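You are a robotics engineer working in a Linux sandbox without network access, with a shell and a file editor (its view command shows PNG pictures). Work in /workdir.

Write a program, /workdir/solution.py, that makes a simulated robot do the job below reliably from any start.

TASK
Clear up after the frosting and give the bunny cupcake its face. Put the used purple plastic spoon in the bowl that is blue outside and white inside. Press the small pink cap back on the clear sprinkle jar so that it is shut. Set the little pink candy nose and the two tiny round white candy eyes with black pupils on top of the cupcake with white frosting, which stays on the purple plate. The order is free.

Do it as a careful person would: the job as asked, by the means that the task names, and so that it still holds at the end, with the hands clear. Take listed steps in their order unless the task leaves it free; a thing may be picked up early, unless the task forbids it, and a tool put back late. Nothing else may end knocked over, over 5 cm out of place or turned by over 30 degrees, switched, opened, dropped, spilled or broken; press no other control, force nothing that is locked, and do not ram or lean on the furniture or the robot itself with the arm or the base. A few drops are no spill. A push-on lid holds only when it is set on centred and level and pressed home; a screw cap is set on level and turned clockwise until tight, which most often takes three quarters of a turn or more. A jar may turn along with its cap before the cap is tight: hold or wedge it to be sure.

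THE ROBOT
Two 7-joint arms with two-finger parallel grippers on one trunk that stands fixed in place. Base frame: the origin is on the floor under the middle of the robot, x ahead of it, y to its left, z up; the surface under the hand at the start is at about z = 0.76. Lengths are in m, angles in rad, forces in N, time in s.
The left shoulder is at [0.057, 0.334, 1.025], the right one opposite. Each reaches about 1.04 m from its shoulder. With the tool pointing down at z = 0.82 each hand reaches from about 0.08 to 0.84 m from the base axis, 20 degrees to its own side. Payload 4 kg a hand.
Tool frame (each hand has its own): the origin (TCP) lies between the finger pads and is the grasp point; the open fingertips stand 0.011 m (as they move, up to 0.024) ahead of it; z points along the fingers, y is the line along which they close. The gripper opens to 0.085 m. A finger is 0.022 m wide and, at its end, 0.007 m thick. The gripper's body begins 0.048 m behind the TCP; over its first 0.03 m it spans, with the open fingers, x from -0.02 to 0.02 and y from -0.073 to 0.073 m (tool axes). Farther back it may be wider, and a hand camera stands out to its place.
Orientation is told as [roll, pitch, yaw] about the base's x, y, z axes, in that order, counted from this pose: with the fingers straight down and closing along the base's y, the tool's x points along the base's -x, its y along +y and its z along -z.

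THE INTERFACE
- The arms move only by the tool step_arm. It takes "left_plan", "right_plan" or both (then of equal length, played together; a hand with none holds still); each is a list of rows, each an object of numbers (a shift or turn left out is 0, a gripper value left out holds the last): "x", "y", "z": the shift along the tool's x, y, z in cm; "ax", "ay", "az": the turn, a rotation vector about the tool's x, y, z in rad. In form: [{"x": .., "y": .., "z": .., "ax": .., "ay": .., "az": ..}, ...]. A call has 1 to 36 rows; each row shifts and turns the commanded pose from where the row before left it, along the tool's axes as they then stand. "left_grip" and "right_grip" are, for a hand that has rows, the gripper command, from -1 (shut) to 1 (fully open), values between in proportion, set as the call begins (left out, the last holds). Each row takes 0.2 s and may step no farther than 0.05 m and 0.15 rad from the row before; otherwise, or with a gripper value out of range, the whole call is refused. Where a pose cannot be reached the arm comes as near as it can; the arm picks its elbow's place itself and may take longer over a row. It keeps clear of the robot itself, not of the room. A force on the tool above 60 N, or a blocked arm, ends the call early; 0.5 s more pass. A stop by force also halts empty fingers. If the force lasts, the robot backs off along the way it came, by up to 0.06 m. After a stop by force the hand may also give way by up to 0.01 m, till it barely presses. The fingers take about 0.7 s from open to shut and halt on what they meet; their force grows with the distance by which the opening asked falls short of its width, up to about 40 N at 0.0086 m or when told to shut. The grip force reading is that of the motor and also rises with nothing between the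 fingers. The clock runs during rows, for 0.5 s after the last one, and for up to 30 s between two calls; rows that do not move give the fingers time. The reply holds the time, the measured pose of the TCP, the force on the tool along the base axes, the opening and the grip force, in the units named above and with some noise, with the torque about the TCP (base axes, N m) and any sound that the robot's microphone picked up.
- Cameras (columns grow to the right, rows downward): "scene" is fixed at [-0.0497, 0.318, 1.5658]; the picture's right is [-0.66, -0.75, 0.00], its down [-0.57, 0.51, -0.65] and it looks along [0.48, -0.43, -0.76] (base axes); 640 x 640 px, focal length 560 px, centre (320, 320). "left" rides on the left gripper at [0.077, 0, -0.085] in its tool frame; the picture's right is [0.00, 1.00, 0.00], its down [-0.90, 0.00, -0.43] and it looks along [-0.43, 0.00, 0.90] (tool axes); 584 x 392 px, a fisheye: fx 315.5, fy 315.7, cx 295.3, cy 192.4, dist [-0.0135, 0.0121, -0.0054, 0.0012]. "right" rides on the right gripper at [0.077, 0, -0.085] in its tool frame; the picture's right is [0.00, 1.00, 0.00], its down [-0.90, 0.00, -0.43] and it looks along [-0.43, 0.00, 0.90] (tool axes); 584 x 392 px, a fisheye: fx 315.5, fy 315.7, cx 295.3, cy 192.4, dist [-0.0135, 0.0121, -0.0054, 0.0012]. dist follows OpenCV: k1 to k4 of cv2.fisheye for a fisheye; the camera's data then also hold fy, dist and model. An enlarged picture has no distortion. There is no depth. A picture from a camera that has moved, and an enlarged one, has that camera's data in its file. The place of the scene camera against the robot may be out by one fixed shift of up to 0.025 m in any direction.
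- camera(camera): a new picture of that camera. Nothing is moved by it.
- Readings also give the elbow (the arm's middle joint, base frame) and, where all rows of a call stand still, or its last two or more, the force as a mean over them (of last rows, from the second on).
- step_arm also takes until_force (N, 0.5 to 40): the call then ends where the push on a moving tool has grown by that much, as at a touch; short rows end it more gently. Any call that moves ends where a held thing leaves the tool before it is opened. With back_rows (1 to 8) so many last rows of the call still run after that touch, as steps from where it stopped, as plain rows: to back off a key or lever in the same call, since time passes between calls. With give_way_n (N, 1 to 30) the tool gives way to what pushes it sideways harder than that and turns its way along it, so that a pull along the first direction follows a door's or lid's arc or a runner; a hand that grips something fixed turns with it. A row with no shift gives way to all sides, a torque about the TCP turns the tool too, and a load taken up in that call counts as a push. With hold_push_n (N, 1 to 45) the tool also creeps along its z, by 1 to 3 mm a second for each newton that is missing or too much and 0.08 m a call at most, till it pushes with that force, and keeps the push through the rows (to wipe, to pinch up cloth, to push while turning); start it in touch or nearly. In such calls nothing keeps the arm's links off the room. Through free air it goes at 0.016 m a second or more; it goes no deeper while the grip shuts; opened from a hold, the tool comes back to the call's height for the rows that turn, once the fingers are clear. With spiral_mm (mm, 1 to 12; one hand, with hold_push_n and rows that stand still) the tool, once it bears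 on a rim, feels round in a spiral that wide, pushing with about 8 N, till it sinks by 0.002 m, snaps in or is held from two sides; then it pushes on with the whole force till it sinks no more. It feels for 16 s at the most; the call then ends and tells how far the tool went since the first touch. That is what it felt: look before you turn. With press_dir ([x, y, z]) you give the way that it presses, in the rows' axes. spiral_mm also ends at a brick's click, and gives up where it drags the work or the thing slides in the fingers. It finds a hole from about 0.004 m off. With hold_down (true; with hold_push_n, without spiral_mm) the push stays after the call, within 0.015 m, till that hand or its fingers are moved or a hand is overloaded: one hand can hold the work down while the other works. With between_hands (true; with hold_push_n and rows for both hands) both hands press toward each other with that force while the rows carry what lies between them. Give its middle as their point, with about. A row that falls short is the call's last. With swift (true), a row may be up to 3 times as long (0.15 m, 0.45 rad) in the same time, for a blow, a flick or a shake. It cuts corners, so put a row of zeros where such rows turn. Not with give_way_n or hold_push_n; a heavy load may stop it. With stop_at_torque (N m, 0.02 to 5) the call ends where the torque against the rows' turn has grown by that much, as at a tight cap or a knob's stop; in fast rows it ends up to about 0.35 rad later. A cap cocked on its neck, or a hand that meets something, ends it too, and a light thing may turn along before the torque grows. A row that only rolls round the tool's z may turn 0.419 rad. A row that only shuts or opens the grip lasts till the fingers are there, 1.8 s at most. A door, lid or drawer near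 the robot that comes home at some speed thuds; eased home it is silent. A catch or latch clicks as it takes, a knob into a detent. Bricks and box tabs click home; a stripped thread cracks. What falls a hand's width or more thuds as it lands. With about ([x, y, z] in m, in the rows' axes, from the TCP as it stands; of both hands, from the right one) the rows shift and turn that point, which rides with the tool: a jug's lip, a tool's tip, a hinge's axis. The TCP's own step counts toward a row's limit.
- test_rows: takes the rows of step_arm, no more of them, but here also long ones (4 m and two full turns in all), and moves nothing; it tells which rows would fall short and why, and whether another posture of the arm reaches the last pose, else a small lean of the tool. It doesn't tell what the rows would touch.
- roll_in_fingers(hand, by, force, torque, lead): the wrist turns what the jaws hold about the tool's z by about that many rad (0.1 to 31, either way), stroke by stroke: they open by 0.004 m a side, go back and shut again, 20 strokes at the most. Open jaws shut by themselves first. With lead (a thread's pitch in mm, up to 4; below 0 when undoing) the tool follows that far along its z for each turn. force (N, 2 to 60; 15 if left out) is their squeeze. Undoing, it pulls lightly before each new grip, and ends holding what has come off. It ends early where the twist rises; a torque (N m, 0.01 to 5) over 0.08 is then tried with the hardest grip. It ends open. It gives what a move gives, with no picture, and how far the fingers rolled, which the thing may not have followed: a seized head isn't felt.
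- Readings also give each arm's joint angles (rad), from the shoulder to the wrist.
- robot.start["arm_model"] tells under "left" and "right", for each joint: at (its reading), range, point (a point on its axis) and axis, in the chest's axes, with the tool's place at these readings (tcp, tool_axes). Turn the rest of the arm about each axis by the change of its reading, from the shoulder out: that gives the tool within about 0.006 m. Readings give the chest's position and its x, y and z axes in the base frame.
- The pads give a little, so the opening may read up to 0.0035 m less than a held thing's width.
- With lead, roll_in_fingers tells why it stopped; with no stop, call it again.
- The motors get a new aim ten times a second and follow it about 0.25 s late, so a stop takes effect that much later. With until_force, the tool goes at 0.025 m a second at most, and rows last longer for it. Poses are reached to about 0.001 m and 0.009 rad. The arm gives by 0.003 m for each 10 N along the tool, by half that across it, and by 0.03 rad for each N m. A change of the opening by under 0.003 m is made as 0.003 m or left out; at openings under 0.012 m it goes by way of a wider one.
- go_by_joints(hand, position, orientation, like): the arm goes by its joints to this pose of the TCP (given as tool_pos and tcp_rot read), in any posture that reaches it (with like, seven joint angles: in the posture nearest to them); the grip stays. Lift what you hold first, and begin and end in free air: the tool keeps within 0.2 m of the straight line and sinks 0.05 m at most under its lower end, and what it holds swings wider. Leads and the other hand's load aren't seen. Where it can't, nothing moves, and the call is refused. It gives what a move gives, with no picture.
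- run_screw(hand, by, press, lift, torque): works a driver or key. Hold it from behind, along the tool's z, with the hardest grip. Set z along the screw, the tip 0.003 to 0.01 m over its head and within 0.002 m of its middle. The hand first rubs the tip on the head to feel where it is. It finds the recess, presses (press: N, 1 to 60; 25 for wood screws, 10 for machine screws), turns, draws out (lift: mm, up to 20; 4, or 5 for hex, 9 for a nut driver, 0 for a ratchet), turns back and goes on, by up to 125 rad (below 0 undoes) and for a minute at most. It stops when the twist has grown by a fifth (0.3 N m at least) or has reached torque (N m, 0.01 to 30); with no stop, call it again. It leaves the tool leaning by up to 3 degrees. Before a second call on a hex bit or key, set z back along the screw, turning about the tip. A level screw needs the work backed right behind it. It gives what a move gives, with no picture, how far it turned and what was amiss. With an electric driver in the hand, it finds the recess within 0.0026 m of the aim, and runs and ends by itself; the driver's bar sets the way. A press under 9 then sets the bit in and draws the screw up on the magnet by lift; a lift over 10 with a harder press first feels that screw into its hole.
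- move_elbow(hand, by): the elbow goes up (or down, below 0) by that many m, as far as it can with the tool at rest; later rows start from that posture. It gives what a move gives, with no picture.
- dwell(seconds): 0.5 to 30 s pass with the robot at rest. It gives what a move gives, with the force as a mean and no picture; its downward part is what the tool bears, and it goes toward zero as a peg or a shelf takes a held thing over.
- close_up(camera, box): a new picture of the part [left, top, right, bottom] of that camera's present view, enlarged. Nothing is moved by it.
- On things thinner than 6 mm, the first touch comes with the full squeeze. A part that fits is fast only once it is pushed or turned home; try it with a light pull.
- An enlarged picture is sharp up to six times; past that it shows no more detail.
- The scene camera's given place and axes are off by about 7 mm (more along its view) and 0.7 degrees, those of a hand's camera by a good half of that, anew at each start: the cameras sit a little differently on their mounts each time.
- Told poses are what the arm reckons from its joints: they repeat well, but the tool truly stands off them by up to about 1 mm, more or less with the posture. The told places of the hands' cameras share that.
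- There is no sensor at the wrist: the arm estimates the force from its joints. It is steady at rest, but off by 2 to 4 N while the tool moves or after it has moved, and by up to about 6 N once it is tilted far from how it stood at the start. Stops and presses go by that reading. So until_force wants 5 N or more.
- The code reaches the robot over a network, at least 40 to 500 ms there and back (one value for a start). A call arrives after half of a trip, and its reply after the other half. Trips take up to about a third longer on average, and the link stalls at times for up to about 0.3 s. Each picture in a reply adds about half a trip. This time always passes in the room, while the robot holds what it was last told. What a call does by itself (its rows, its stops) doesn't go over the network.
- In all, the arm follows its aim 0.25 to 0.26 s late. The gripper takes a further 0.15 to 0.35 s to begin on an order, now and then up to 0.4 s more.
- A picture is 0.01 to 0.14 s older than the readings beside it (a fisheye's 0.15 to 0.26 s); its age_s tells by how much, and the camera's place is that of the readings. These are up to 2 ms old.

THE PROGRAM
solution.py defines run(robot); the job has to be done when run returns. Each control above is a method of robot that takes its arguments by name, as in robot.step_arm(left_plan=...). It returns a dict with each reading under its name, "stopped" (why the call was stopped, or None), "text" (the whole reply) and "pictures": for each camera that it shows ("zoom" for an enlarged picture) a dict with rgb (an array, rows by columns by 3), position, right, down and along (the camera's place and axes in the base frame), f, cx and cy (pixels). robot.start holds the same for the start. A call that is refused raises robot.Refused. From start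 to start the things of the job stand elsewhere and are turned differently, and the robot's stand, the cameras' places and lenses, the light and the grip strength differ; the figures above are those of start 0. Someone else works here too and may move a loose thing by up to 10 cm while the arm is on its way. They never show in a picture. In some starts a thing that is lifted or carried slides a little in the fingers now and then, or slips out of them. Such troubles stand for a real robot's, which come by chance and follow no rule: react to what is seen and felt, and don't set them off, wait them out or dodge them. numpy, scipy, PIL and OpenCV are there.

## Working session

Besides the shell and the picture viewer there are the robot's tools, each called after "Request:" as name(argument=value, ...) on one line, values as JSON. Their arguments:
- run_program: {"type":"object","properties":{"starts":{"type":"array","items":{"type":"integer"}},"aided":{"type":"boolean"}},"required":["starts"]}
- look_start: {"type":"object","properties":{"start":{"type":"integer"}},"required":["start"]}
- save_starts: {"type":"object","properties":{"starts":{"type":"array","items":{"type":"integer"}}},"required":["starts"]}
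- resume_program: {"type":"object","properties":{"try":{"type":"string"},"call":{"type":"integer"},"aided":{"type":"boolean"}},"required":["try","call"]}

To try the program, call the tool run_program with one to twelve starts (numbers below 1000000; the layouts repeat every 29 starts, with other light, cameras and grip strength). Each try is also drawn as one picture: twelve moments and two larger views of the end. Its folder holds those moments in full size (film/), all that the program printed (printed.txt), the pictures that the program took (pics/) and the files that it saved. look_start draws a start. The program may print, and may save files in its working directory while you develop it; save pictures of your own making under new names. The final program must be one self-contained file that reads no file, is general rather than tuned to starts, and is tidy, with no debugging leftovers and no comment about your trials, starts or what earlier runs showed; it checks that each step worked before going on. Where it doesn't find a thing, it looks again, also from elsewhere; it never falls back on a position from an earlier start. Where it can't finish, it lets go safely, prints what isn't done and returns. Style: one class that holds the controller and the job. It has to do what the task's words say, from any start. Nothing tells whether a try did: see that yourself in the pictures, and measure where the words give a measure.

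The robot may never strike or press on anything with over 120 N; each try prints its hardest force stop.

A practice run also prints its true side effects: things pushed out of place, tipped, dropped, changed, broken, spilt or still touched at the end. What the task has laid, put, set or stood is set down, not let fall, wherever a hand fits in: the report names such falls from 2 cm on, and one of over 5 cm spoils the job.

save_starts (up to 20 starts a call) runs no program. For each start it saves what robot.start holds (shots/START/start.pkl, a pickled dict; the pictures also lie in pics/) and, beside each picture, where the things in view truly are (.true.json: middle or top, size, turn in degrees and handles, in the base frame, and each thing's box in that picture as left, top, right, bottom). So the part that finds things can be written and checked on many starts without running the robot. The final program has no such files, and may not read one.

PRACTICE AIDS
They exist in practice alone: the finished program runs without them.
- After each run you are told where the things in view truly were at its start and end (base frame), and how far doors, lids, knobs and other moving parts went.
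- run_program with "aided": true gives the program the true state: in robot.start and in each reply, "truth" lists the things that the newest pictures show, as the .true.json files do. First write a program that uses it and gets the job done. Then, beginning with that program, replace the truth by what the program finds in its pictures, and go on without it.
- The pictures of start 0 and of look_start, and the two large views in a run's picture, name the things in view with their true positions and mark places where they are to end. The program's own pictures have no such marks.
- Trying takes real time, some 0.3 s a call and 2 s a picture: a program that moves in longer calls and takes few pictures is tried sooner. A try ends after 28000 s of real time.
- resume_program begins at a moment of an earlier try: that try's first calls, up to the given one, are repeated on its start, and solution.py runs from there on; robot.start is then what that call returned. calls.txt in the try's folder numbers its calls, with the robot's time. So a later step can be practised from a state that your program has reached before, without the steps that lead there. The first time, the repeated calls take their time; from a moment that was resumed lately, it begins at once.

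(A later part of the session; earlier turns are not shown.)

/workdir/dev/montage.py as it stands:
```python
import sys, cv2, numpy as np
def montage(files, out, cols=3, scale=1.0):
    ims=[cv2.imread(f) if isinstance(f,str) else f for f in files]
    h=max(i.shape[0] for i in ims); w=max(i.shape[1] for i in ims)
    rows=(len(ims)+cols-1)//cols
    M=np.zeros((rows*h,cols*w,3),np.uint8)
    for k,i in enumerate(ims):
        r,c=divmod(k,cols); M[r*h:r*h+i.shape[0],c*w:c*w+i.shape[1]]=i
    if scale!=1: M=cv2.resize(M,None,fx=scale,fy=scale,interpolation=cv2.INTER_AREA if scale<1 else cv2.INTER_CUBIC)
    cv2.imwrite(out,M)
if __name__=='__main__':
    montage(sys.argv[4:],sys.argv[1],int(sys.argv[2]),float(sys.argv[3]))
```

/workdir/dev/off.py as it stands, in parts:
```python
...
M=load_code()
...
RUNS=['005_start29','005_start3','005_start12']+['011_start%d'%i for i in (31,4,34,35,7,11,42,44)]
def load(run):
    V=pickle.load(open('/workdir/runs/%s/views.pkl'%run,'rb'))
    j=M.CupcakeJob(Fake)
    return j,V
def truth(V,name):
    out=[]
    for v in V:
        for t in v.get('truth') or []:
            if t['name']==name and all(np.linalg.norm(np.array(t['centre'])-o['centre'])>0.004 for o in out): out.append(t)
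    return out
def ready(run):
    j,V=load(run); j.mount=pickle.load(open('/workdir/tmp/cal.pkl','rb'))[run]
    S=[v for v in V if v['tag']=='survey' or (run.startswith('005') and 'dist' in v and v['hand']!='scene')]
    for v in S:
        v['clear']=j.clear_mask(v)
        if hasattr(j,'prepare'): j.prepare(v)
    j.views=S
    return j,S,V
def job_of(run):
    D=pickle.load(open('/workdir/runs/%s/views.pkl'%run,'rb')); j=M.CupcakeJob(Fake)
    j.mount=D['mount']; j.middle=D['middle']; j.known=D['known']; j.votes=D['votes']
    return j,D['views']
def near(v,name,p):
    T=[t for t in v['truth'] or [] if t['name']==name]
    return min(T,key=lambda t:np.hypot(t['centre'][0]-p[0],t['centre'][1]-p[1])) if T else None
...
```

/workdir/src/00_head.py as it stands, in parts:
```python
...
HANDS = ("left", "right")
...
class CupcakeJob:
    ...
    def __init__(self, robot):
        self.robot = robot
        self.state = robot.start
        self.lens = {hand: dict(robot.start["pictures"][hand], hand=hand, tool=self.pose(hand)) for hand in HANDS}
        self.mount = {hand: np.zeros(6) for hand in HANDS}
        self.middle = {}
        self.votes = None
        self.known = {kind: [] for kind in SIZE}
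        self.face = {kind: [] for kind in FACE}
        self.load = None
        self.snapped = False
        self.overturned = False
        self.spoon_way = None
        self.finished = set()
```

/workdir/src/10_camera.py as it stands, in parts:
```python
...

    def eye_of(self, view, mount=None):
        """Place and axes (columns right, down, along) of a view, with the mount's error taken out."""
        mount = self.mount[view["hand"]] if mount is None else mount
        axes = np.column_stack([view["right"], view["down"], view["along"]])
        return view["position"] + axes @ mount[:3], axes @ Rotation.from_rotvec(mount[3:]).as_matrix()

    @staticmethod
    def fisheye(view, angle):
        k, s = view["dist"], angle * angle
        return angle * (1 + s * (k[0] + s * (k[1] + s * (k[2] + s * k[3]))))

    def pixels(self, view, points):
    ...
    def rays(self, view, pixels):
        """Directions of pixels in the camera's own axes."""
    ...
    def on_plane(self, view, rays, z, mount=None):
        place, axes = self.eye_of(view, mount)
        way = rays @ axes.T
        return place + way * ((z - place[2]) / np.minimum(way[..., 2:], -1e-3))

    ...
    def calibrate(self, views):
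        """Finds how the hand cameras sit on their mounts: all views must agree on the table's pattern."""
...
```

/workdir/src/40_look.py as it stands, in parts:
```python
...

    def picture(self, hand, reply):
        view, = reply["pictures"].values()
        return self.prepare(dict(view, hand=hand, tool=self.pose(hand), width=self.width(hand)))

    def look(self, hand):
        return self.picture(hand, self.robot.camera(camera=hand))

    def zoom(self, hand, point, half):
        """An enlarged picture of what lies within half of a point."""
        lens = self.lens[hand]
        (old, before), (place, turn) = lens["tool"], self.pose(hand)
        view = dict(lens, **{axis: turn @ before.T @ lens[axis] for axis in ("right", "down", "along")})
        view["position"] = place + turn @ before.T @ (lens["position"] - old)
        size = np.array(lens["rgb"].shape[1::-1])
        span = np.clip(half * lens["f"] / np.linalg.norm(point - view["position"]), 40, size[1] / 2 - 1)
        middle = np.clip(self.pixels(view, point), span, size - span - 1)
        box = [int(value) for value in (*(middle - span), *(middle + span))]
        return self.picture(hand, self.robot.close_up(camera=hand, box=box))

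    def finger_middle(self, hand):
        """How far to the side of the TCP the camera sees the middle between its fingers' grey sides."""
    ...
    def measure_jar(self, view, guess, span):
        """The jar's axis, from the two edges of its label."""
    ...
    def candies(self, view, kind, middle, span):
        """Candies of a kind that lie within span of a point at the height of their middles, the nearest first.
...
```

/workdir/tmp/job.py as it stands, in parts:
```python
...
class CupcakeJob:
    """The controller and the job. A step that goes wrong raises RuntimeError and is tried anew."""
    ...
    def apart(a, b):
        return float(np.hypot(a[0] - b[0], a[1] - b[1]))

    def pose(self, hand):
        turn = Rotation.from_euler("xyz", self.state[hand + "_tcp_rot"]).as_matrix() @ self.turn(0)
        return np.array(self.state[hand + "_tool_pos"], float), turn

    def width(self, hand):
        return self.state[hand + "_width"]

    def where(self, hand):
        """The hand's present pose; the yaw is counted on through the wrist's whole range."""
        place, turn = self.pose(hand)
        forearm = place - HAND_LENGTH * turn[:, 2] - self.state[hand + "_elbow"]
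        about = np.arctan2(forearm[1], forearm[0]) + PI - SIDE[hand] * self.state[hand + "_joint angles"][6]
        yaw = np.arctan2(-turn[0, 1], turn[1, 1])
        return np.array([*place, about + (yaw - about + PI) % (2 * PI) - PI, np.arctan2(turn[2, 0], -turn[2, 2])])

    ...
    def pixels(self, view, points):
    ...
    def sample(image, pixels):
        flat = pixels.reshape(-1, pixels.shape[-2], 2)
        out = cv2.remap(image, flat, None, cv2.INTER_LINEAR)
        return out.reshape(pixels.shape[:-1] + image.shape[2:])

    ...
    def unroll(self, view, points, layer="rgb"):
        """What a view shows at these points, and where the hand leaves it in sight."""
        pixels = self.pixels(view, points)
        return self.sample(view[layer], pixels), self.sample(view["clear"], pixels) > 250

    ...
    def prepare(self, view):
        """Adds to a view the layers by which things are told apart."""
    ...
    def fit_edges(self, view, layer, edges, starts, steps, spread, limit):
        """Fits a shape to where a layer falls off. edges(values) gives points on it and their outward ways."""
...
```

View /workdir/tmp/m1.png

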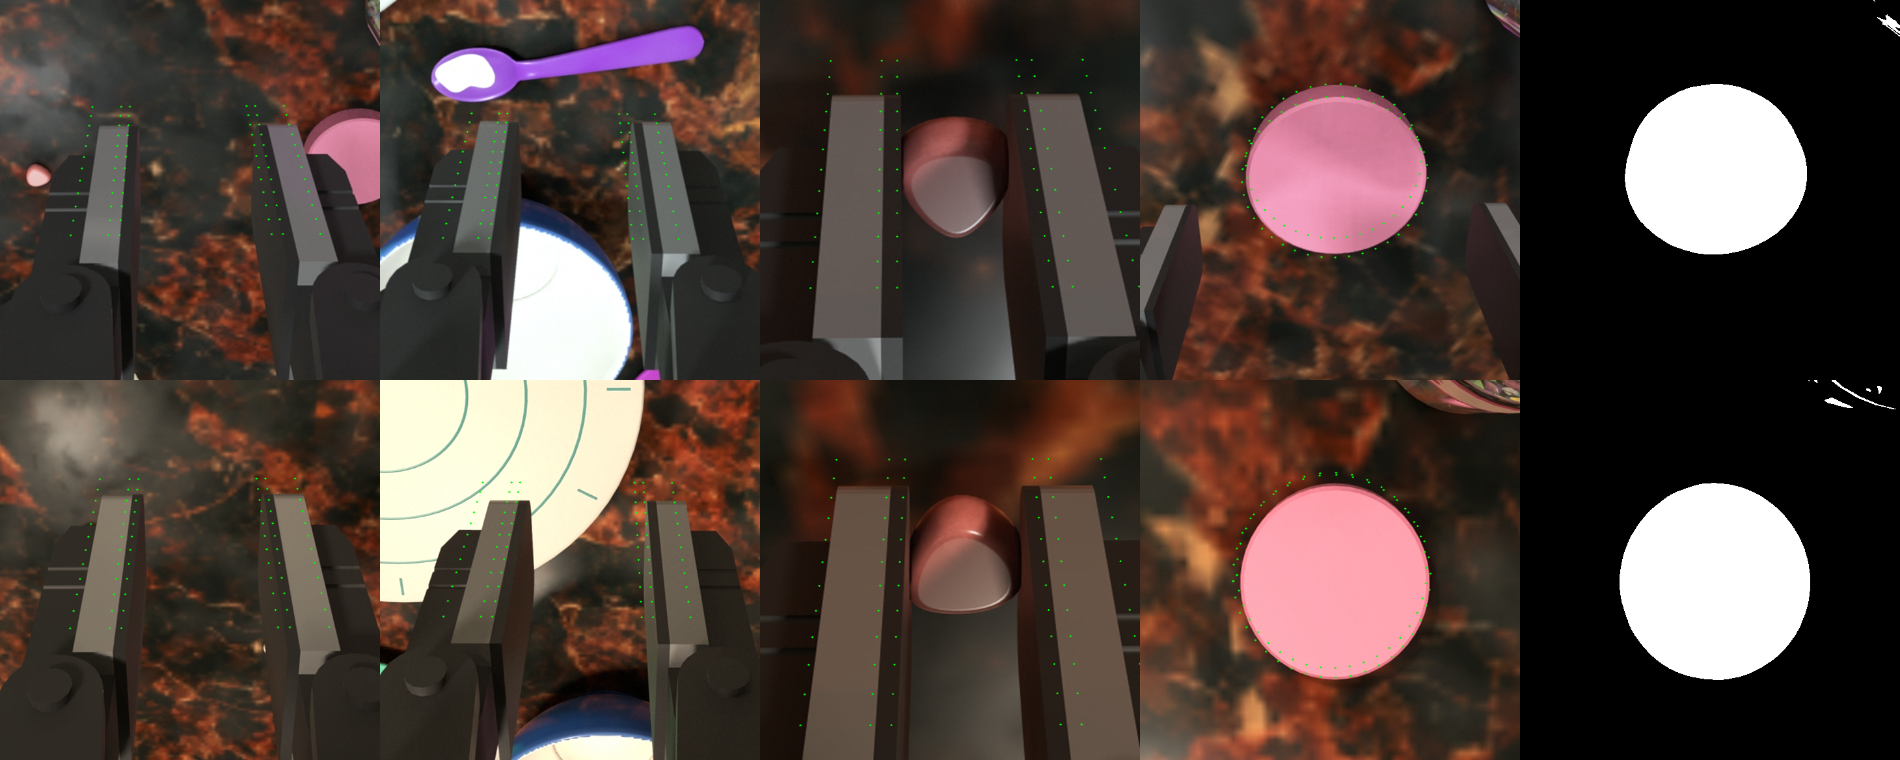

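```bash
cd /workdir/dev; cat > t_rel.py <<'E'
from off import *
from scipy.spatial.transform import Rotation as Rot
for run in ('013_start1','013_start29'):
    j,V=job_of(run)
    for i in list(range(0,18))+[31,32,33,43,44,45]:
        v=V[i]; p,R=v['tool']
        if v['hand']!='left': continue
        A=np.column_stack([v['right'],v['down'],v['along']])
        print(i,v['tag'][-22:].ljust(22),np.round(p,3),np.round(np.arctan2(-R[0,1],R[1,1]),2),'cam',np.round(R.T@(v['position']-p)*1000,2),'axes',np.round((R.T@A).ravel()[[0,6,2,5]],4),v['f'],v['cx'],v['cy'],v.get('age_s'))
E
python3 t_rel.py
```

```text
0 survey                 [0.52  0.4   1.029] -1.57 cam [ 77.83  -1.09 -85.55] axes [ 0.0018 -0.0008 -0.4284  0.0015] 315.5 295.3 192.4 0.169
2 survey                 [0.52  0.2   0.999] -1.57 cam [ 77.73  -0.99 -85.55] axes [ 0.0016 -0.0008 -0.4286  0.0015] 315.5 295.3 192.4 0.191
4 survey                 [0.58  0.18  1.031] -3.14 cam [ 76.03  -1.02 -85.42] axes [ 1.500e-03  1.200e-03 -4.306e-01 -4.000e-04] 315.5 295.3 192.4 0.188
6 survey                 [0.52  0.219 1.03 ] 1.57 cam [ 75.85   1.11 -85.3 ] axes [ 3.100e-03 -2.000e-04 -4.315e-01  1.400e-03] 315.5 295.3 192.4 0.186
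8 survey                 [0.52  0.    0.999] 1.57 cam [ 76.03   0.89 -85.65] axes [ 0.0022  0.0005 -0.4315  0.0006] 315.5 295.3 192.4 0.181
10 survey                 [0.52  0.    0.999] 1.57 cam [ 75.85   0.81 -85.43] axes [ 2.300e-03 -2.000e-04 -4.315e-01  1.200e-03] 1164.0 259.8 66.6 0.175
12 shut_jar/find/peer     [0.408 0.045 0.955] 1.57 cam [ 76.13   1.04 -85.55] axes [ 0.0024 -0.001  -0.432   0.0019] 315.5 295.3 192.4 0.174
13 shut_jar/find/measure  [0.408 0.045 0.955] 1.57 cam [ 76.13   1.04 -85.65] axes [ 0.0024 -0.0009 -0.432   0.0018] 1056.7 287.3 332.2 0.193
14 shut_jar/find/peer     [0.428 0.181 0.92 ] 1.57 cam [ 75.98   1.12 -85.08] axes [ 1.400e-03  5.000e-04 -4.317e-01  2.000e-04] 315.5 295.3 192.4 0.175
15 shut_jar/find/measure  [0.428 0.181 0.92 ] 1.57 cam [ 75.98   1.12 -85.08] axes [ 1.400e-03  4.000e-04 -4.317e-01  2.000e-04] 1250.9 284.3 684.4 0.184
16 shut_jar/pick/measure  [0.43  0.143 0.808] 2.07 cam [ 75.53   0.4  -85.9 ] axes [ 2.600e-03  2.000e-04 -4.311e-01  1.000e-03] 786.5 268.6 204.0 0.193
17 ut_jar/pick/check_load [0.429 0.144 0.795] 2.07 cam [ 75.27   0.29 -85.52] axes [ 3.20e-03  1.40e-03 -4.31e-01  1.00e-04] 612.2 259.1 134.5 0.194
31 add_candy/find/measure [0.56 0.13 0.92] -2.51 cam [ 76.52  -1.3  -85.69] axes [ 1.900e-03  1.100e-03 -4.308e-01 -2.000e-04] 2081.5 272.8 912.1 0.17
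32 add_candy/pick/measure [0.593 0.154 0.804] 2.92 cam [ 75.83  -0.73 -85.7 ] axes [ 2.000e-03  3.000e-04 -4.309e-01  7.000e-04] 1749.9 238.3 108.5 0.165
33 _candy/pick/check_load [0.592 0.154 0.798] 2.92 cam [ 75.59  -0.88 -85.5 ] axes [ 2.800e-03  1.400e-03 -4.308e-01 -1.000e-04] 2065.0 221.7 -75.9 0.19
43 add_candy/find/measure [0.606 0.063 0.92 ] 2.69 cam [ 75.4   -0.39 -85.55] axes [ 0.0013  0.0014 -0.4309 -0.0007] 2081.5 279.7 912.1 0.183
44 add_candy/pick/measure [0.641 0.046 0.805] 2.69 cam [ 75.49  -0.43 -85.45] axes [ 0.0011  0.0015 -0.4311 -0.0009] 1766.4 243.7 116.2 0.191
45 _candy/pick/check_load [0.641 0.046 0.798] 2.69 cam [ 75.67  -0.52 -85.55] axes [ 0.0013  0.0018 -0.4317 -0.0011] 2065.0 221.7 -75.9 0.193
0 survey                 [0.52 0.4  1.03] -1.57 cam [ 7.769e+01 -3.000e-02 -8.532e+01] axes [ 1.000e-04  5.000e-04 -4.289e-01 -5.000e-04] 315.5 295.3 192.4 0.191
2 survey                 [0.519 0.2   0.999] -1.57 cam [ 77.99  -0.23 -85.42] axes [ 4.000e-04  9.000e-04 -4.293e-01 -7.000e-04] 315.5 295.3 192.4 0.178
4 survey                 [0.58 0.18 1.03] 3.14 cam [ 76.8   -1.18 -85.6 ] axes [ 2.100e-03  1.100e-03 -4.311e-01 -1.000e-04] 315.5 295.3 192.4 0.182
6 survey                 [0.52 0.22 1.03] 1.57 cam [ 7.597e+01  6.000e-02 -8.535e+01] axes [ 0.001  -0.0014 -0.4312  0.0017] 315.5 295.3 192.4 0.166
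8 survey                 [0.519 0.    1.   ] 1.57 cam [ 76.03  -0.09 -85.35] axes [ 1.000e-04 -7.000e-04 -4.312e-01  6.000e-04] 315.5 295.3 192.4 0.168
10 survey                 [0.52  0.001 1.   ] 1.57 cam [ 7.596e+01  1.000e-02 -8.541e+01] axes [ 1.000e-04 -8.000e-04 -4.294e-01  7.000e-04] 1132.7 301.2 -2.2 0.176
12 shut_jar/find/peer     [0.359 0.156 0.956] 1.57 cam [ 75.53  -0.19 -85.25] axes [ 0.0015 -0.0013 -0.43    0.0019] 315.5 295.3 192.4 0.164
13 shut_jar/find/measure  [0.359 0.156 0.956] 1.57 cam [ 75.53  -0.19 -85.35] axes [ 0.0015 -0.0013 -0.43    0.0019] 1067.1 293.0 312.1 0.166
14 shut_jar/find/peer     [0.38 0.28 0.92] 1.57 cam [ 7.553e+01  1.000e-02 -8.535e+01] axes [ 0.0019 -0.001  -0.4306  0.0017] 315.5 295.3 192.4 0.172
15 shut_jar/find/measure  [0.38 0.28 0.92] 1.57 cam [ 7.553e+01  1.000e-02 -8.535e+01] axes [ 0.0019 -0.001  -0.4306  0.0017] 1259.3 300.0 673.3 0.164
16 shut_jar/find/peer     [0.341 0.232 0.982] -2.91 cam [ 76.88  -0.65 -85.1 ] axes [ 1.000e-04  6.000e-04 -4.308e-01 -4.000e-04] 315.5 295.3 192.4 0.191
17 shut_jar/find/measure  [0.341 0.232 0.982] -2.91 cam [ 76.88  -0.65 -85.1 ] axes [ 1.00e-04  6.00e-04 -4.31e-01 -5.00e-04] 1556.1 301.5 813.9 0.17
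31 shut_jar/find/measure  [0.342 0.232 0.981] -2.91 cam [ 77.12  -1.09 -85.15] axes [ 1.200e-03 -3.000e-04 -4.321e-01  8.000e-04] 1563.6 304.4 805.2 0.163
32 shut_jar/find/peer     [0.375 0.172 0.956] -2.91 cam [ 77.43  -0.78 -85.51] axes [ 0.0006  0.0011 -0.4313 -0.0007] 315.5 295.3 192.4 0.163
33 shut_jar/find/measure  [0.375 0.172 0.956] -2.91 cam [ 77.43  -0.78 -85.61] axes [ 0.0006  0.001  -0.4312 -0.0006] 1061.0 302.2 311.9 0.175
44 shut_jar/find/survey   [0.52  0.221 1.029] 1.57 cam [ 75.93   0.26 -85.45] axes [ 1.200e-03 -2.000e-04 -4.308e-01  6.000e-04] 315.5 295.3 192.4 0.181
```

```bash
cd /workdir; python3 - <<'E'
p='src/40_look.py'; s=open(p).read()
a=s.index('    def picture('); b=s.index('    def look(')
s=s[:a]+'''    def picture(self, hand, reply):
        """The picture of a reply. Its place is reckoned from the TCP's, so that both share their small errors."""
        view, = reply["pictures"].values()
        position = self.pose(hand)[0] + self.axes(view) @ self.lens[hand]["from_tcp"]
        return self.prepare(dict(view, position=position, hand=hand, tool=self.pose(hand), width=self.width(hand)))

'''+s[b:]
s=s.replace('''        lens = self.lens[hand]
        (old, before), (place, turn) = lens["tool"], self.pose(hand)
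        view = dict(lens, **{axis: turn @ before.T @ lens[axis] for axis in ("right", "down", "along")})
        view["position"] = place + turn @ before.T @ (lens["position"] - old)
''','''        lens, (place, turn) = self.lens[hand], self.pose(hand)
        view = dict(lens, **{axis: turn @ lens["turn"].T @ lens[axis] for axis in ("right", "down", "along")})
        view["position"] = place + self.axes(view) @ lens["from_tcp"]
''')
open(p,'w').write(s)
p='src/10_camera.py'; s=open(p).read()
s=s.replace('''    def eye_of(''','''    @staticmethod
    def axes(view):
        return np.column_stack([view["right"], view["down"], view["along"]])

    def eye_of(''')
s=s.replace('''        axes = np.column_stack([view["right"], view["down"], view["along"]])
        return view["position"]''','''        axes = self.axes(view)
        return view["position"]''')
open(p,'w').write(s)
p='src/00_head.py'; s=open(p).read()
s=s.replace('''        self.lens = {hand: dict(robot.start["pictures"][hand], hand=hand, tool=self.pose(hand)) for hand in HANDS}
''','''        self.lens = {}
        for hand in HANDS:
            view, (place, turn) = robot.start["pictures"][hand], self.pose(hand)
            self.lens[hand] = dict(view, hand=hand, turn=turn, from_tcp=(view["position"] - place) @ self.axes(view))
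''')
open(p,'w').write(s)
E
cat > dev/t_rebase.py <<'E'
from off import *
from scipy.optimize import minimize
def fingers(j,view):
    place,turn=view['tool']; j.zoom=lambda *a:view; j.pose=lambda h:view['tool']
    return j.finger_middle(view['hand'])
for run in ['013_start%d'%s for s in (1,29,4,13)]:
  for rebase in (0,1):
    j,V=job_of(run); print('==',run,rebase)
    if rebase:
        for v in V: v['position']=v['tool'][0]+j.axes(v)@j.lens[v['hand']]['from_tcp']
        j.mount={h:np.zeros(6) for h in M.HANDS}; S=[j.prepare(v) for v in V[:10]]; j.calibrate(S)
        D=pickle.load(open('/workdir/runs/%s/views.pkl'%run,'rb')); D['views']=[{k:x for k,x in v.items() if not(isinstance(x,np.ndarray) and x.ndim==2 and x.shape[0]>10)} for v in V]; D['mount']=j.mount
        pickle.dump(D,open('/workdir/tmp/rb_%s.pkl'%run,'wb'))
    print({h:np.round(m*1000,1) for h,m in j.mount.items()})
    F=[];E={'jar':[],'candy':[]}
    for i,v in enumerate(V):
        if 'dist' in v: continue
        if i in (10,11) or 'add_candy/pick/check' in v['tag']: F.append(round(fingers(j,j.prepare(v))*1000,1))
        elif 'measure' in v['tag'] and len(E['candy'])<9:
            j.prepare(v); c=j.on_plane(v,j.rays(v,np.array([292.,292])),0.762)
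            if 'shut_jar' in v['tag'] and v['tool'][0][2]<0.96 and v['tool'][0][2]>0.95:
                t=near(v,'sprinkle jar',c); m=j.measure_jar(v,np.array(t['centre']),0.01)
                if m is not None: E['jar'].append(np.round((m-t['centre'])[:2]*1000,1).tolist())
            for k in ('nose','eye'):
                t=near(v,'candy '+k,c)
                if t and j.apart(t['centre'],c)<0.01:
                    f=j.candies(v,k,np.array(t['centre']),0.006)
                    if f: E['candy'].append(np.round((f[0]-t['centre'])[:2]*1000,1).tolist())
    print('fingers',F); print(E)
E
cd dev; python3 t_rebase.py
```

```text
== 013_start1 0
{'left': array([-4.7,  0.8, -5.1,  3.2,  3.7,  7.3]), 'right': array([ -0.3,  -0.8, -10.4,  -3.5,  -3.1,  -3.4])}
fingers [1.5, 2.2, 0.4, 0.8, 0.8, -0.1, 0.1, 0.4, -0.2, 0.2]
{'jar': [[-1.7, 2.0], [-2.1, 1.5], [-1.2, 0.2]], 'candy': [[-0.8, 0.2], [-1.4, 0.3], [-1.5, 0.8], [-1.8, 0.5], [-1.2, -0.0], [-1.5, -0.3], [-1.8, 0.8], [-1.8, 0.9], [-1.7, 0.2]]}
== 013_start1 1
{'left': array([-3.3,  1.1, -4.3,  3.4,  4. ,  6.9]), 'right': array([ 0.8, -0.9, -8.8, -2.1, -2.7, -3.1])}
fingers [0.6, 0.7, 1.2, 1.3, 1.3, 0.6, 0.6, 0.6, 0.7, 0.7]
{'jar': [[-0.6, 1.1], [-1.0, 0.5], [-0.2, -0.9]], 'candy': [[0.2, -0.7], [-0.2, -0.7], [-0.7, -0.4], [-0.8, -0.3], [-0.2, -0.8], [-0.3, -1.2], [-0.8, -0.3], [-0.7, -0.3], [-0.6, -0.6]]}
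== 013_start29 0
{'left': array([-0.9, -5.8,  2.6, -5.3,  5.1,  3.5]), 'right': array([ 4.8, -1.9, -3.8, -1.9, -7.2, -1.7])}
fingers [0.8, 1.9, 0.4, 0.8, -0.3, -0.1, 0.1, 0.1, 0.2]
{'jar': [[-0.9, 1.8], [-0.6, -0.1], [-0.8, -0.1]], 'candy': [[-0.2, -0.5], [-0.8, 0.3], [-1.6, 0.3], [-0.8, 0.1], [-1.3, 0.0], [-0.8, 0.3], [-0.6, 0.4], [-1.5, 0.6], [-1.0, 0.8]]}
== 013_start29 1
{'left': array([ 0.3, -5.7,  2.6, -5.4,  5.4,  1.9]), 'right': array([ 5.8, -2.7, -3.6, -2.3, -6.9, -2.6])}
fingers [0.7, 0.8, 1.4, 1.3, 0.7, 0.7, 0.7, 0.7, 0.7]
{'jar': [[-0.9, 0.4], [-0.7, -0.9], [-0.3, -0.7]], 'candy': [[-0.2, -1.5], [-0.5, -0.8], [-1.1, -0.9], [-0.1, -0.8], [-0.8, -0.7], [-0.7, -0.7], [-0.6, -0.3], [-1.0, -0.5], [-0.6, -0.4]]}
== 013_start4 0
{'left': array([ 0.9, -4.6, -1.9,  1.1,  2.6,  8.1]), 'right': array([ 3.8, -1.4,  2.5, -5.7, -2.5,  7.2])}
fingers [1.4, 1.6, 1.8, 0.3, 0.5, 0.0]
{'jar': [[-0.7, 1.6], [-0.7, 0.1], [-0.5, -0.3]], 'candy': [[-0.8, -0.6], [-1.1, 2.6], [-0.5, 1.8], [-0.7, 1.6], [-0.5, 1.3], [-0.6, 1.8], [-0.4, 1.4], [-0.7, 0.2], [-0.8, 0.3]]}
== 013_start4 1
{'left': array([ 2.3, -4.1, -1.5,  1.9,  3.2,  7.6]), 'right': array([ 5.1, -1.8,  3.1, -4.5, -2.4,  7. ])}
fingers [0.8, 0.9, 0.3, 0.8, 0.8, 0.8]
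{'jar': [[-0.6, 0.8], [-0.3, -1.0], [-1.4, -1.1]], 'candy': [[-0.7, -1.3], [-1.0, 1.7], [-0.2, 1.0], [-0.4, 0.9], [-0.2, 0.7], [-0.3, 0.9], [-0.1, 0.7], [-0.5, -0.4], [-0.8, -0.3]]}
== 013_start13 0
{'left': array([  2.3,  -0.9,  -4.1,  -2.6, -10.2,   1.2]), 'right': array([-0.8,  2.5,  4. , -4.3,  4.7,  3.5])}
fingers [0.3, 1.4, 0.5, 0.8, -0.4, 0.7, 1.0]
{'jar': [[0.2, 2.4], [0.0, 2.5]], 'candy': [[-0.6, -0.8], [-1.2, -0.7], [-0.5, -0.5], [-0.6, -0.5], [-1.2, -1.0], [-1.5, -1.0], [0.0, 0.6], [1.5, 0.8], [1.4, 0.3]]}
== 013_start13 1
{'left': array([ 3.3, -0.2, -4.1, -1.6, -9.3, -0.8]), 'right': array([-0.4,  1.9,  3.8, -4. ,  6.5,  1.5])}
fingers [0.9, 0.7, 1.2, 1.2, 0.7, 0.9, 0.8]
{'jar': [[-0.8, 1.5], [-0.5, 1.5]], 'candy': [[-0.2, -1.6], [-1.0, -1.5], [-0.1, -1.3], [-0.4, -1.6], [-0.7, -1.8], [-1.3, -2.0], [-0.9, -0.3], [0.1, -0.7], [0.1, -1.0]]}
```

```bash
cd /workdir/dev; cat > t_dim.py <<'E'
from off import *
from scipy.optimize import minimize
UP=M.UP
def rb(run):
    D=pickle.load(open('/workdir/tmp/rb_%s.pkl'%run,'rb')); j=M.CupcakeJob(Fake); j.mount=D['mount']; return j,D['views']
ang=np.linspace(0,2*np.pi,72,endpoint=False); C=np.column_stack([np.cos(ang),np.sin(ang),0*ang])
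for run in ['013_start%d'%s for s in (1,29,4,13)]:
    j,V=rb(run); n=0
    for i,v in enumerate(V[:34]):
        if 'dist' in v or 'shut_jar' not in v['tag'] or 'survey' in v['tag']: continue
        j.prepare(v); cam=j.eye_of(v)[0]; p,R=v['tool']; c=j.on_plane(v,j.rays(v,np.array([292.,292])),0.80)
        tc,tj=near(v,'jar cap',c),near(v,'sprinkle jar',c)
        if tj and (not tc or j.apart(tj['centre'],c)<j.apart(tc['centre'],c)):
            def edges(x):
                a=np.arctan2(cam[1]-x[1],cam[0]-x[0])+np.linspace(-1.2,1.2,35); arc=np.column_stack([x[:2]+x[2]*np.column_stack([np.cos(a),np.sin(a)]),0*a])
                return np.vstack([arc+(0.76+z)*UP for z in x[3:]]),np.repeat([-UP,UP],len(arc),0)
            t=np.array(tj['centre']); m=j.measure_jar(v,t,0.01)
            x,f=j.fit_edges(v,'light',lambda x:edges(np.r_[t[:2]+[-0.0005,-0.0007],x]),[np.r_[0.026,M.LABEL]],[0.001]*3,0.006,0.4)
            y,g=j.fit_edges(v,'light',lambda x:edges(np.r_[x,M.LABEL]),[np.r_[m[:2],0.026]],[0.001]*3,0.006,0.4)
            print(run,i,'jar lat %.3f'%j.apart(cam,t),'fixed centre R,z',np.round(x*1000,1),round(f,2),'| free centre: err tool',np.round((np.r_[y[:2]-t[:2]-[-0.0005,-0.0007],0]@R)[:2]*1000,1),'R %.1f'%(y[2]*1000),round(g,2))
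        elif tc:
            t=np.array(tc['centre'])
            def edges(x):
                cen=np.r_[x[:2],t[2]]; nr=((cam-cen-x[2]*C)*C).sum(1)>0
                return cen+x[2]*C+np.where(nr,-0.005,0.004)[:,None]*UP,C
            x,f=j.fit_edges(v,'pink',edges,[np.r_[t[:2],0.027]],[0.001]*3,0.003,1)
            print(run,i,'cap z %.3f'%p[2],'R %.2f'%(x[2]*1000),'err tool',np.round((np.r_[x[:2]-t[:2]-[-0.0005,-0.0007],0]@R)[:2]*1000,1),round(f,2))
E
python3 t_dim.py | sort -k3,3 -s
```

```text
013_start1 15 cap z 0.920 R 26.30 err tool [-1.9  0.2] 0.99
013_start1 16 cap z 0.808 R 26.40 err tool [-1.5 -0.2] 0.97
013_start1 17 cap z 0.795 R 26.77 err tool [-0.3  0.3] 0.45
013_start1 21 cap z 0.920 R 26.33 err tool [-1.  -0.2] 1.0
013_start1 22 cap z 0.807 R 26.43 err tool [-0.6  0.9] 0.99
013_start1 23 cap z 0.795 R 26.88 err tool [0.1 0.2] 0.42
013_start1 27 cap z 0.920 R 26.32 err tool [0.2 0.6] 0.99
013_start1 28 cap z 0.807 R 26.43 err tool [-0.3  1. ] 0.99
013_start1 29 cap z 0.795 R 26.81 err tool [0.1 0.5] 0.42
013_start29 15 cap z 0.920 R 26.24 err tool [-1.1  0. ] 0.99
013_start29 17 cap z 0.982 R 26.23 err tool [-0.1  0.2] 0.99
013_start29 29 cap z 0.919 R 26.21 err tool [-1.4  0. ] 0.99
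013_start29 31 cap z 0.981 R 26.18 err tool [-0.1  0.3] 0.99
013_start4 15 cap z 0.920 R 26.25 err tool [-1.2  0. ] 0.99
013_start4 17 cap z 0.920 R 26.24 err tool [0.3 0.5] 0.99
013_start4 29 cap z 0.921 R 26.28 err tool [-1.2  0.1] 0.99
013_start4 31 cap z 0.919 R 26.26 err tool [0.  0.5] 0.98
013_start13 15 cap z 0.919 R 26.34 err tool [-1.9  1.1] 0.99
013_start13 16 cap z 0.809 R 26.48 err tool [-1.8 -0.4] 0.97
013_start13 17 cap z 0.796 R 26.76 err tool [-1.3 -0.2] 0.43
013_start13 21 cap z 0.920 R 26.35 err tool [-1.3  1. ] 0.99
013_start13 22 cap z 0.808 R 26.47 err tool [-1.7  0.2] 0.98
013_start13 23 cap z 0.795 R 26.65 err tool [-0.5  0.2] 0.43
013_start13 27 cap z 0.921 R 26.31 err tool [-1.4  0.8] 0.99
013_start13 28 cap z 0.809 R 26.50 err tool [-1.3  0.1] 0.97
013_start13 29 cap z 0.796 R 26.73 err tool [-0.9 -0.2] 0.44
013_start1 13 jar lat 0.088 fixed centre R,z [25.5 65.6 86.9] 0.77 | free centre: err tool [-1.6  0.1] R 26.1 0.76
013_start1 19 jar lat 0.091 fixed centre R,z [25.8 64.8 86.2] 0.74 | free centre: err tool [-1.3 -0.2] R 26.3 0.77
013_start1 25 jar lat 0.093 fixed centre R,z [25.9 60.3 82.2] 0.73 | free centre: err tool [0.3 0.3] R 26.0 0.76
013_start29 13 jar lat 0.098 fixed centre R,z [26.1 64.8 86.2] 0.83 | free centre: err tool [-1.4  0.4] R 26.5 0.83
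013_start29 33 jar lat 0.110 fixed centre R,z [26.1 62.1 83.6] 0.85 | free centre: err tool [-0.3  0.2] R 26.3 0.83
013_start4 13 jar lat 0.095 fixed centre R,z [25.7 65.  86.4] 0.86 | free centre: err tool [-1.8  0.1] R 26.4 0.83
013_start4 33 jar lat 0.098 fixed centre R,z [26.1 61.2 85.7] 0.74 | free centre: err tool [0.1 0.3] R 26.3 0.8
013_start13 13 jar lat 0.100 fixed centre R,z [23.4 58.4 80.3] 0.49 | free centre: err tool [-2.  1.] R 26.3 0.83
013_start13 19 jar lat 0.103 fixed centre R,z [23.2 58.3 80.3] 0.53 | free centre: err tool [-2.4  0.7] R 26.4 0.83
013_start13 25 jar lat 0.107 fixed centre R,z [23.9 60.  82.1] 0.52 | free centre: err tool [-2.1  0.5] R 26.2 0.83
```

```bash
cd /workdir/dev; cat > t_wb.py <<'E'
from off import *
import colorsys
def hs(c):
    h,s,v=colorsys.rgb_to_hsv(*(np.array(c)/255)); return '%4d %.2f %.2f'%((h*360+180)%360-180,s,v)
def sets():
    for run in RUNS:
        j,S,V=ready(run); yield run,j,S,V
    for s in (1,29,4,13):
        j,V=job_of('013_start%d'%s); yield '013_start%d'%s,j,[j.prepare(v) for v in V[:10]],V[:10]
for run,j,S,V in sets():
    for hand in M.HANDS:
        VS=[v for v in S if v['hand']==hand]; G=[]
        for v in VS:
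            p,R=v['tool']; P=np.array([[0.011,s*(v['width']/2+0.004),z] for s in(-1,1) for z in np.linspace(-0.018,0.004,12)])@R.T+p
            G.append(j.sample(v['rgb'],j.pixels(v,P[None]))[0])
        g=np.median(np.concatenate(G),0); gain=g.mean()/g
        out='%s %s finger %s |'%(run[-7:],hand[0],hs(g))
        cake=truth(V,'frosted cupcake')[0]['centre']; sp=min(truth(V,'plastic spoon'),key=lambda t:t['centre'][1]); a=np.radians(sp['yaw'])
        for name,P in (('plate',np.array([[cake[0]+0.055*np.cos(b),cake[1]-0.019+0.055*np.sin(b),0.765] for b in np.linspace(0,6.28,30)])),
                       ('spoon',np.array(sp['centre'])+np.outer(np.linspace(-0.02,0.02,12),[np.cos(a),np.sin(a),0]))):
            L=[]
            for v in VS:
                c,ok=j.unroll(v,P[None]); L+=list(c[ok])
            if len(L)>5: c=np.median(L,0); out+=' %s %s -> %s |'%(name,hs(c),hs(c*gain)[:9])
        print(out)
E
python3 t_wb.py
```

```text
start29 l finger   30 0.24 0.37 | plate  -26 0.55 0.82 ->  -49 0.49 | spoon  -67 0.54 0.49 ->  -89 0.60 |
start29 r finger   34 0.23 0.37 | plate  -38 0.65 0.82 ->  -59 0.62 | spoon  -66 0.51 0.56 ->  -88 0.59 |
_start3 l finger   18 0.18 0.29 | plate  -32 0.49 0.59 ->  -51 0.42 |
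_start3 r finger   43 0.14 0.26 | plate  -45 0.60 0.59 ->  -59 0.58 | spoon  -80 0.60 0.66 ->  -89 0.64 |
start12 l finger   30 0.16 0.32 | plate  -34 0.56 0.61 ->  -49 0.52 |
start12 r finger   29 0.15 0.32 | plate  -35 0.62 0.57 ->  -46 0.59 | spoon  -76 0.62 0.63 ->  -86 0.65 |
start31 l finger   28 0.11 0.27 | plate  -44 0.66 0.64 ->  -53 0.64 |
start31 r finger   32 0.14 0.35 | plate  -40 0.63 0.66 ->  -52 0.61 | spoon  -76 0.59 0.74 ->  -86 0.62 |
_start4 l finger   33 0.26 0.31 | plate  -31 0.64 0.68 ->  -54 0.59 | spoon  -69 0.61 0.62 ->  -89 0.67 |
_start4 r finger   35 0.23 0.32 | plate  -37 0.65 0.63 ->  -57 0.62 | spoon  -69 0.55 0.64 ->  -88 0.61 |
start34 l finger   24 0.14 0.37 | plate  -26 0.44 0.74 ->  -41 0.39 |
start34 r finger   30 0.09 0.39 | plate  -46 0.59 0.84 ->  -55 0.57 | spoon  -77 0.58 0.80 ->  -84 0.60 |
start35 l finger   18 0.13 0.31 | plate  -40 0.45 0.55 ->  -57 0.40 |
start35 r finger   32 0.18 0.26 | plate  -37 0.57 0.46 ->  -55 0.54 | spoon  -76 0.59 0.50 ->  -89 0.63 |
_start7 l finger   30 0.31 0.34 | plate  -27 0.58 0.63 ->  -58 0.51 | spoon  -56 0.54 0.30 ->  -88 0.61 |
_start7 r finger   44 0.13 0.30 | plate  -45 0.62 0.65 ->  -57 0.61 | spoon  -76 0.60 0.60 ->  -85 0.64 |
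start11 l finger   29 0.22 0.35 | plate  -16 0.51 0.45 ->  -34 0.45 |
start11 r finger   32 0.29 0.29 | plate  -30 0.56 0.64 ->  -62 0.50 | spoon  -66 0.56 0.56 ->  -91 0.64 |
start42 l finger   22 0.21 0.31 | plate  -36 0.43 0.61 ->  -67 0.38 |
start42 r finger   28 0.24 0.35 | plate  -35 0.59 0.69 ->  -59 0.53 | spoon  -68 0.55 0.75 ->  -89 0.61 |
start44 l finger   30 0.11 0.35 | plate  -46 0.46 0.64 ->  -60 0.43 |
start44 r finger   52 0.09 0.34 | plate  -51 0.53 0.63 ->  -62 0.53 | spoon  -83 0.58 0.77 ->  -89 0.61 |
_start1 l finger   14 0.06 0.28 | plate  -42 0.44 0.64 ->  -48 0.42 |
_start1 r finger   60 0.03 0.28 | plate  -50 0.59 0.56 ->  -52 0.59 | spoon  -86 0.62 0.78 ->  -88 0.63 |
start29 l finger   30 0.25 0.36 | plate  -28 0.60 0.84 ->  -50 0.55 | spoon  -67 0.52 0.48 ->  -89 0.59 |
start29 r finger   30 0.24 0.40 | plate  -37 0.63 0.88 ->  -59 0.58 | spoon  -65 0.50 0.59 ->  -88 0.57 |
_start4 l finger   35 0.24 0.33 | plate  -31 0.63 0.70 ->  -51 0.59 | spoon  -70 0.60 0.60 ->  -89 0.66 |
_start4 r finger   37 0.22 0.34 | plate  -36 0.63 0.62 ->  -56 0.60 | spoon  -70 0.57 0.68 ->  -88 0.64 |
start13 l finger   20 0.21 0.30 | plate  -36 0.47 0.67 ->  -65 0.41 | spoon  -71 0.53 0.59 ->  -90 0.57 |
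start13 r finger   35 0.21 0.28 | plate  -38 0.63 0.60 ->  -57 0.59 | spoon  -72 0.59 0.65 ->  -88 0.65 |
```

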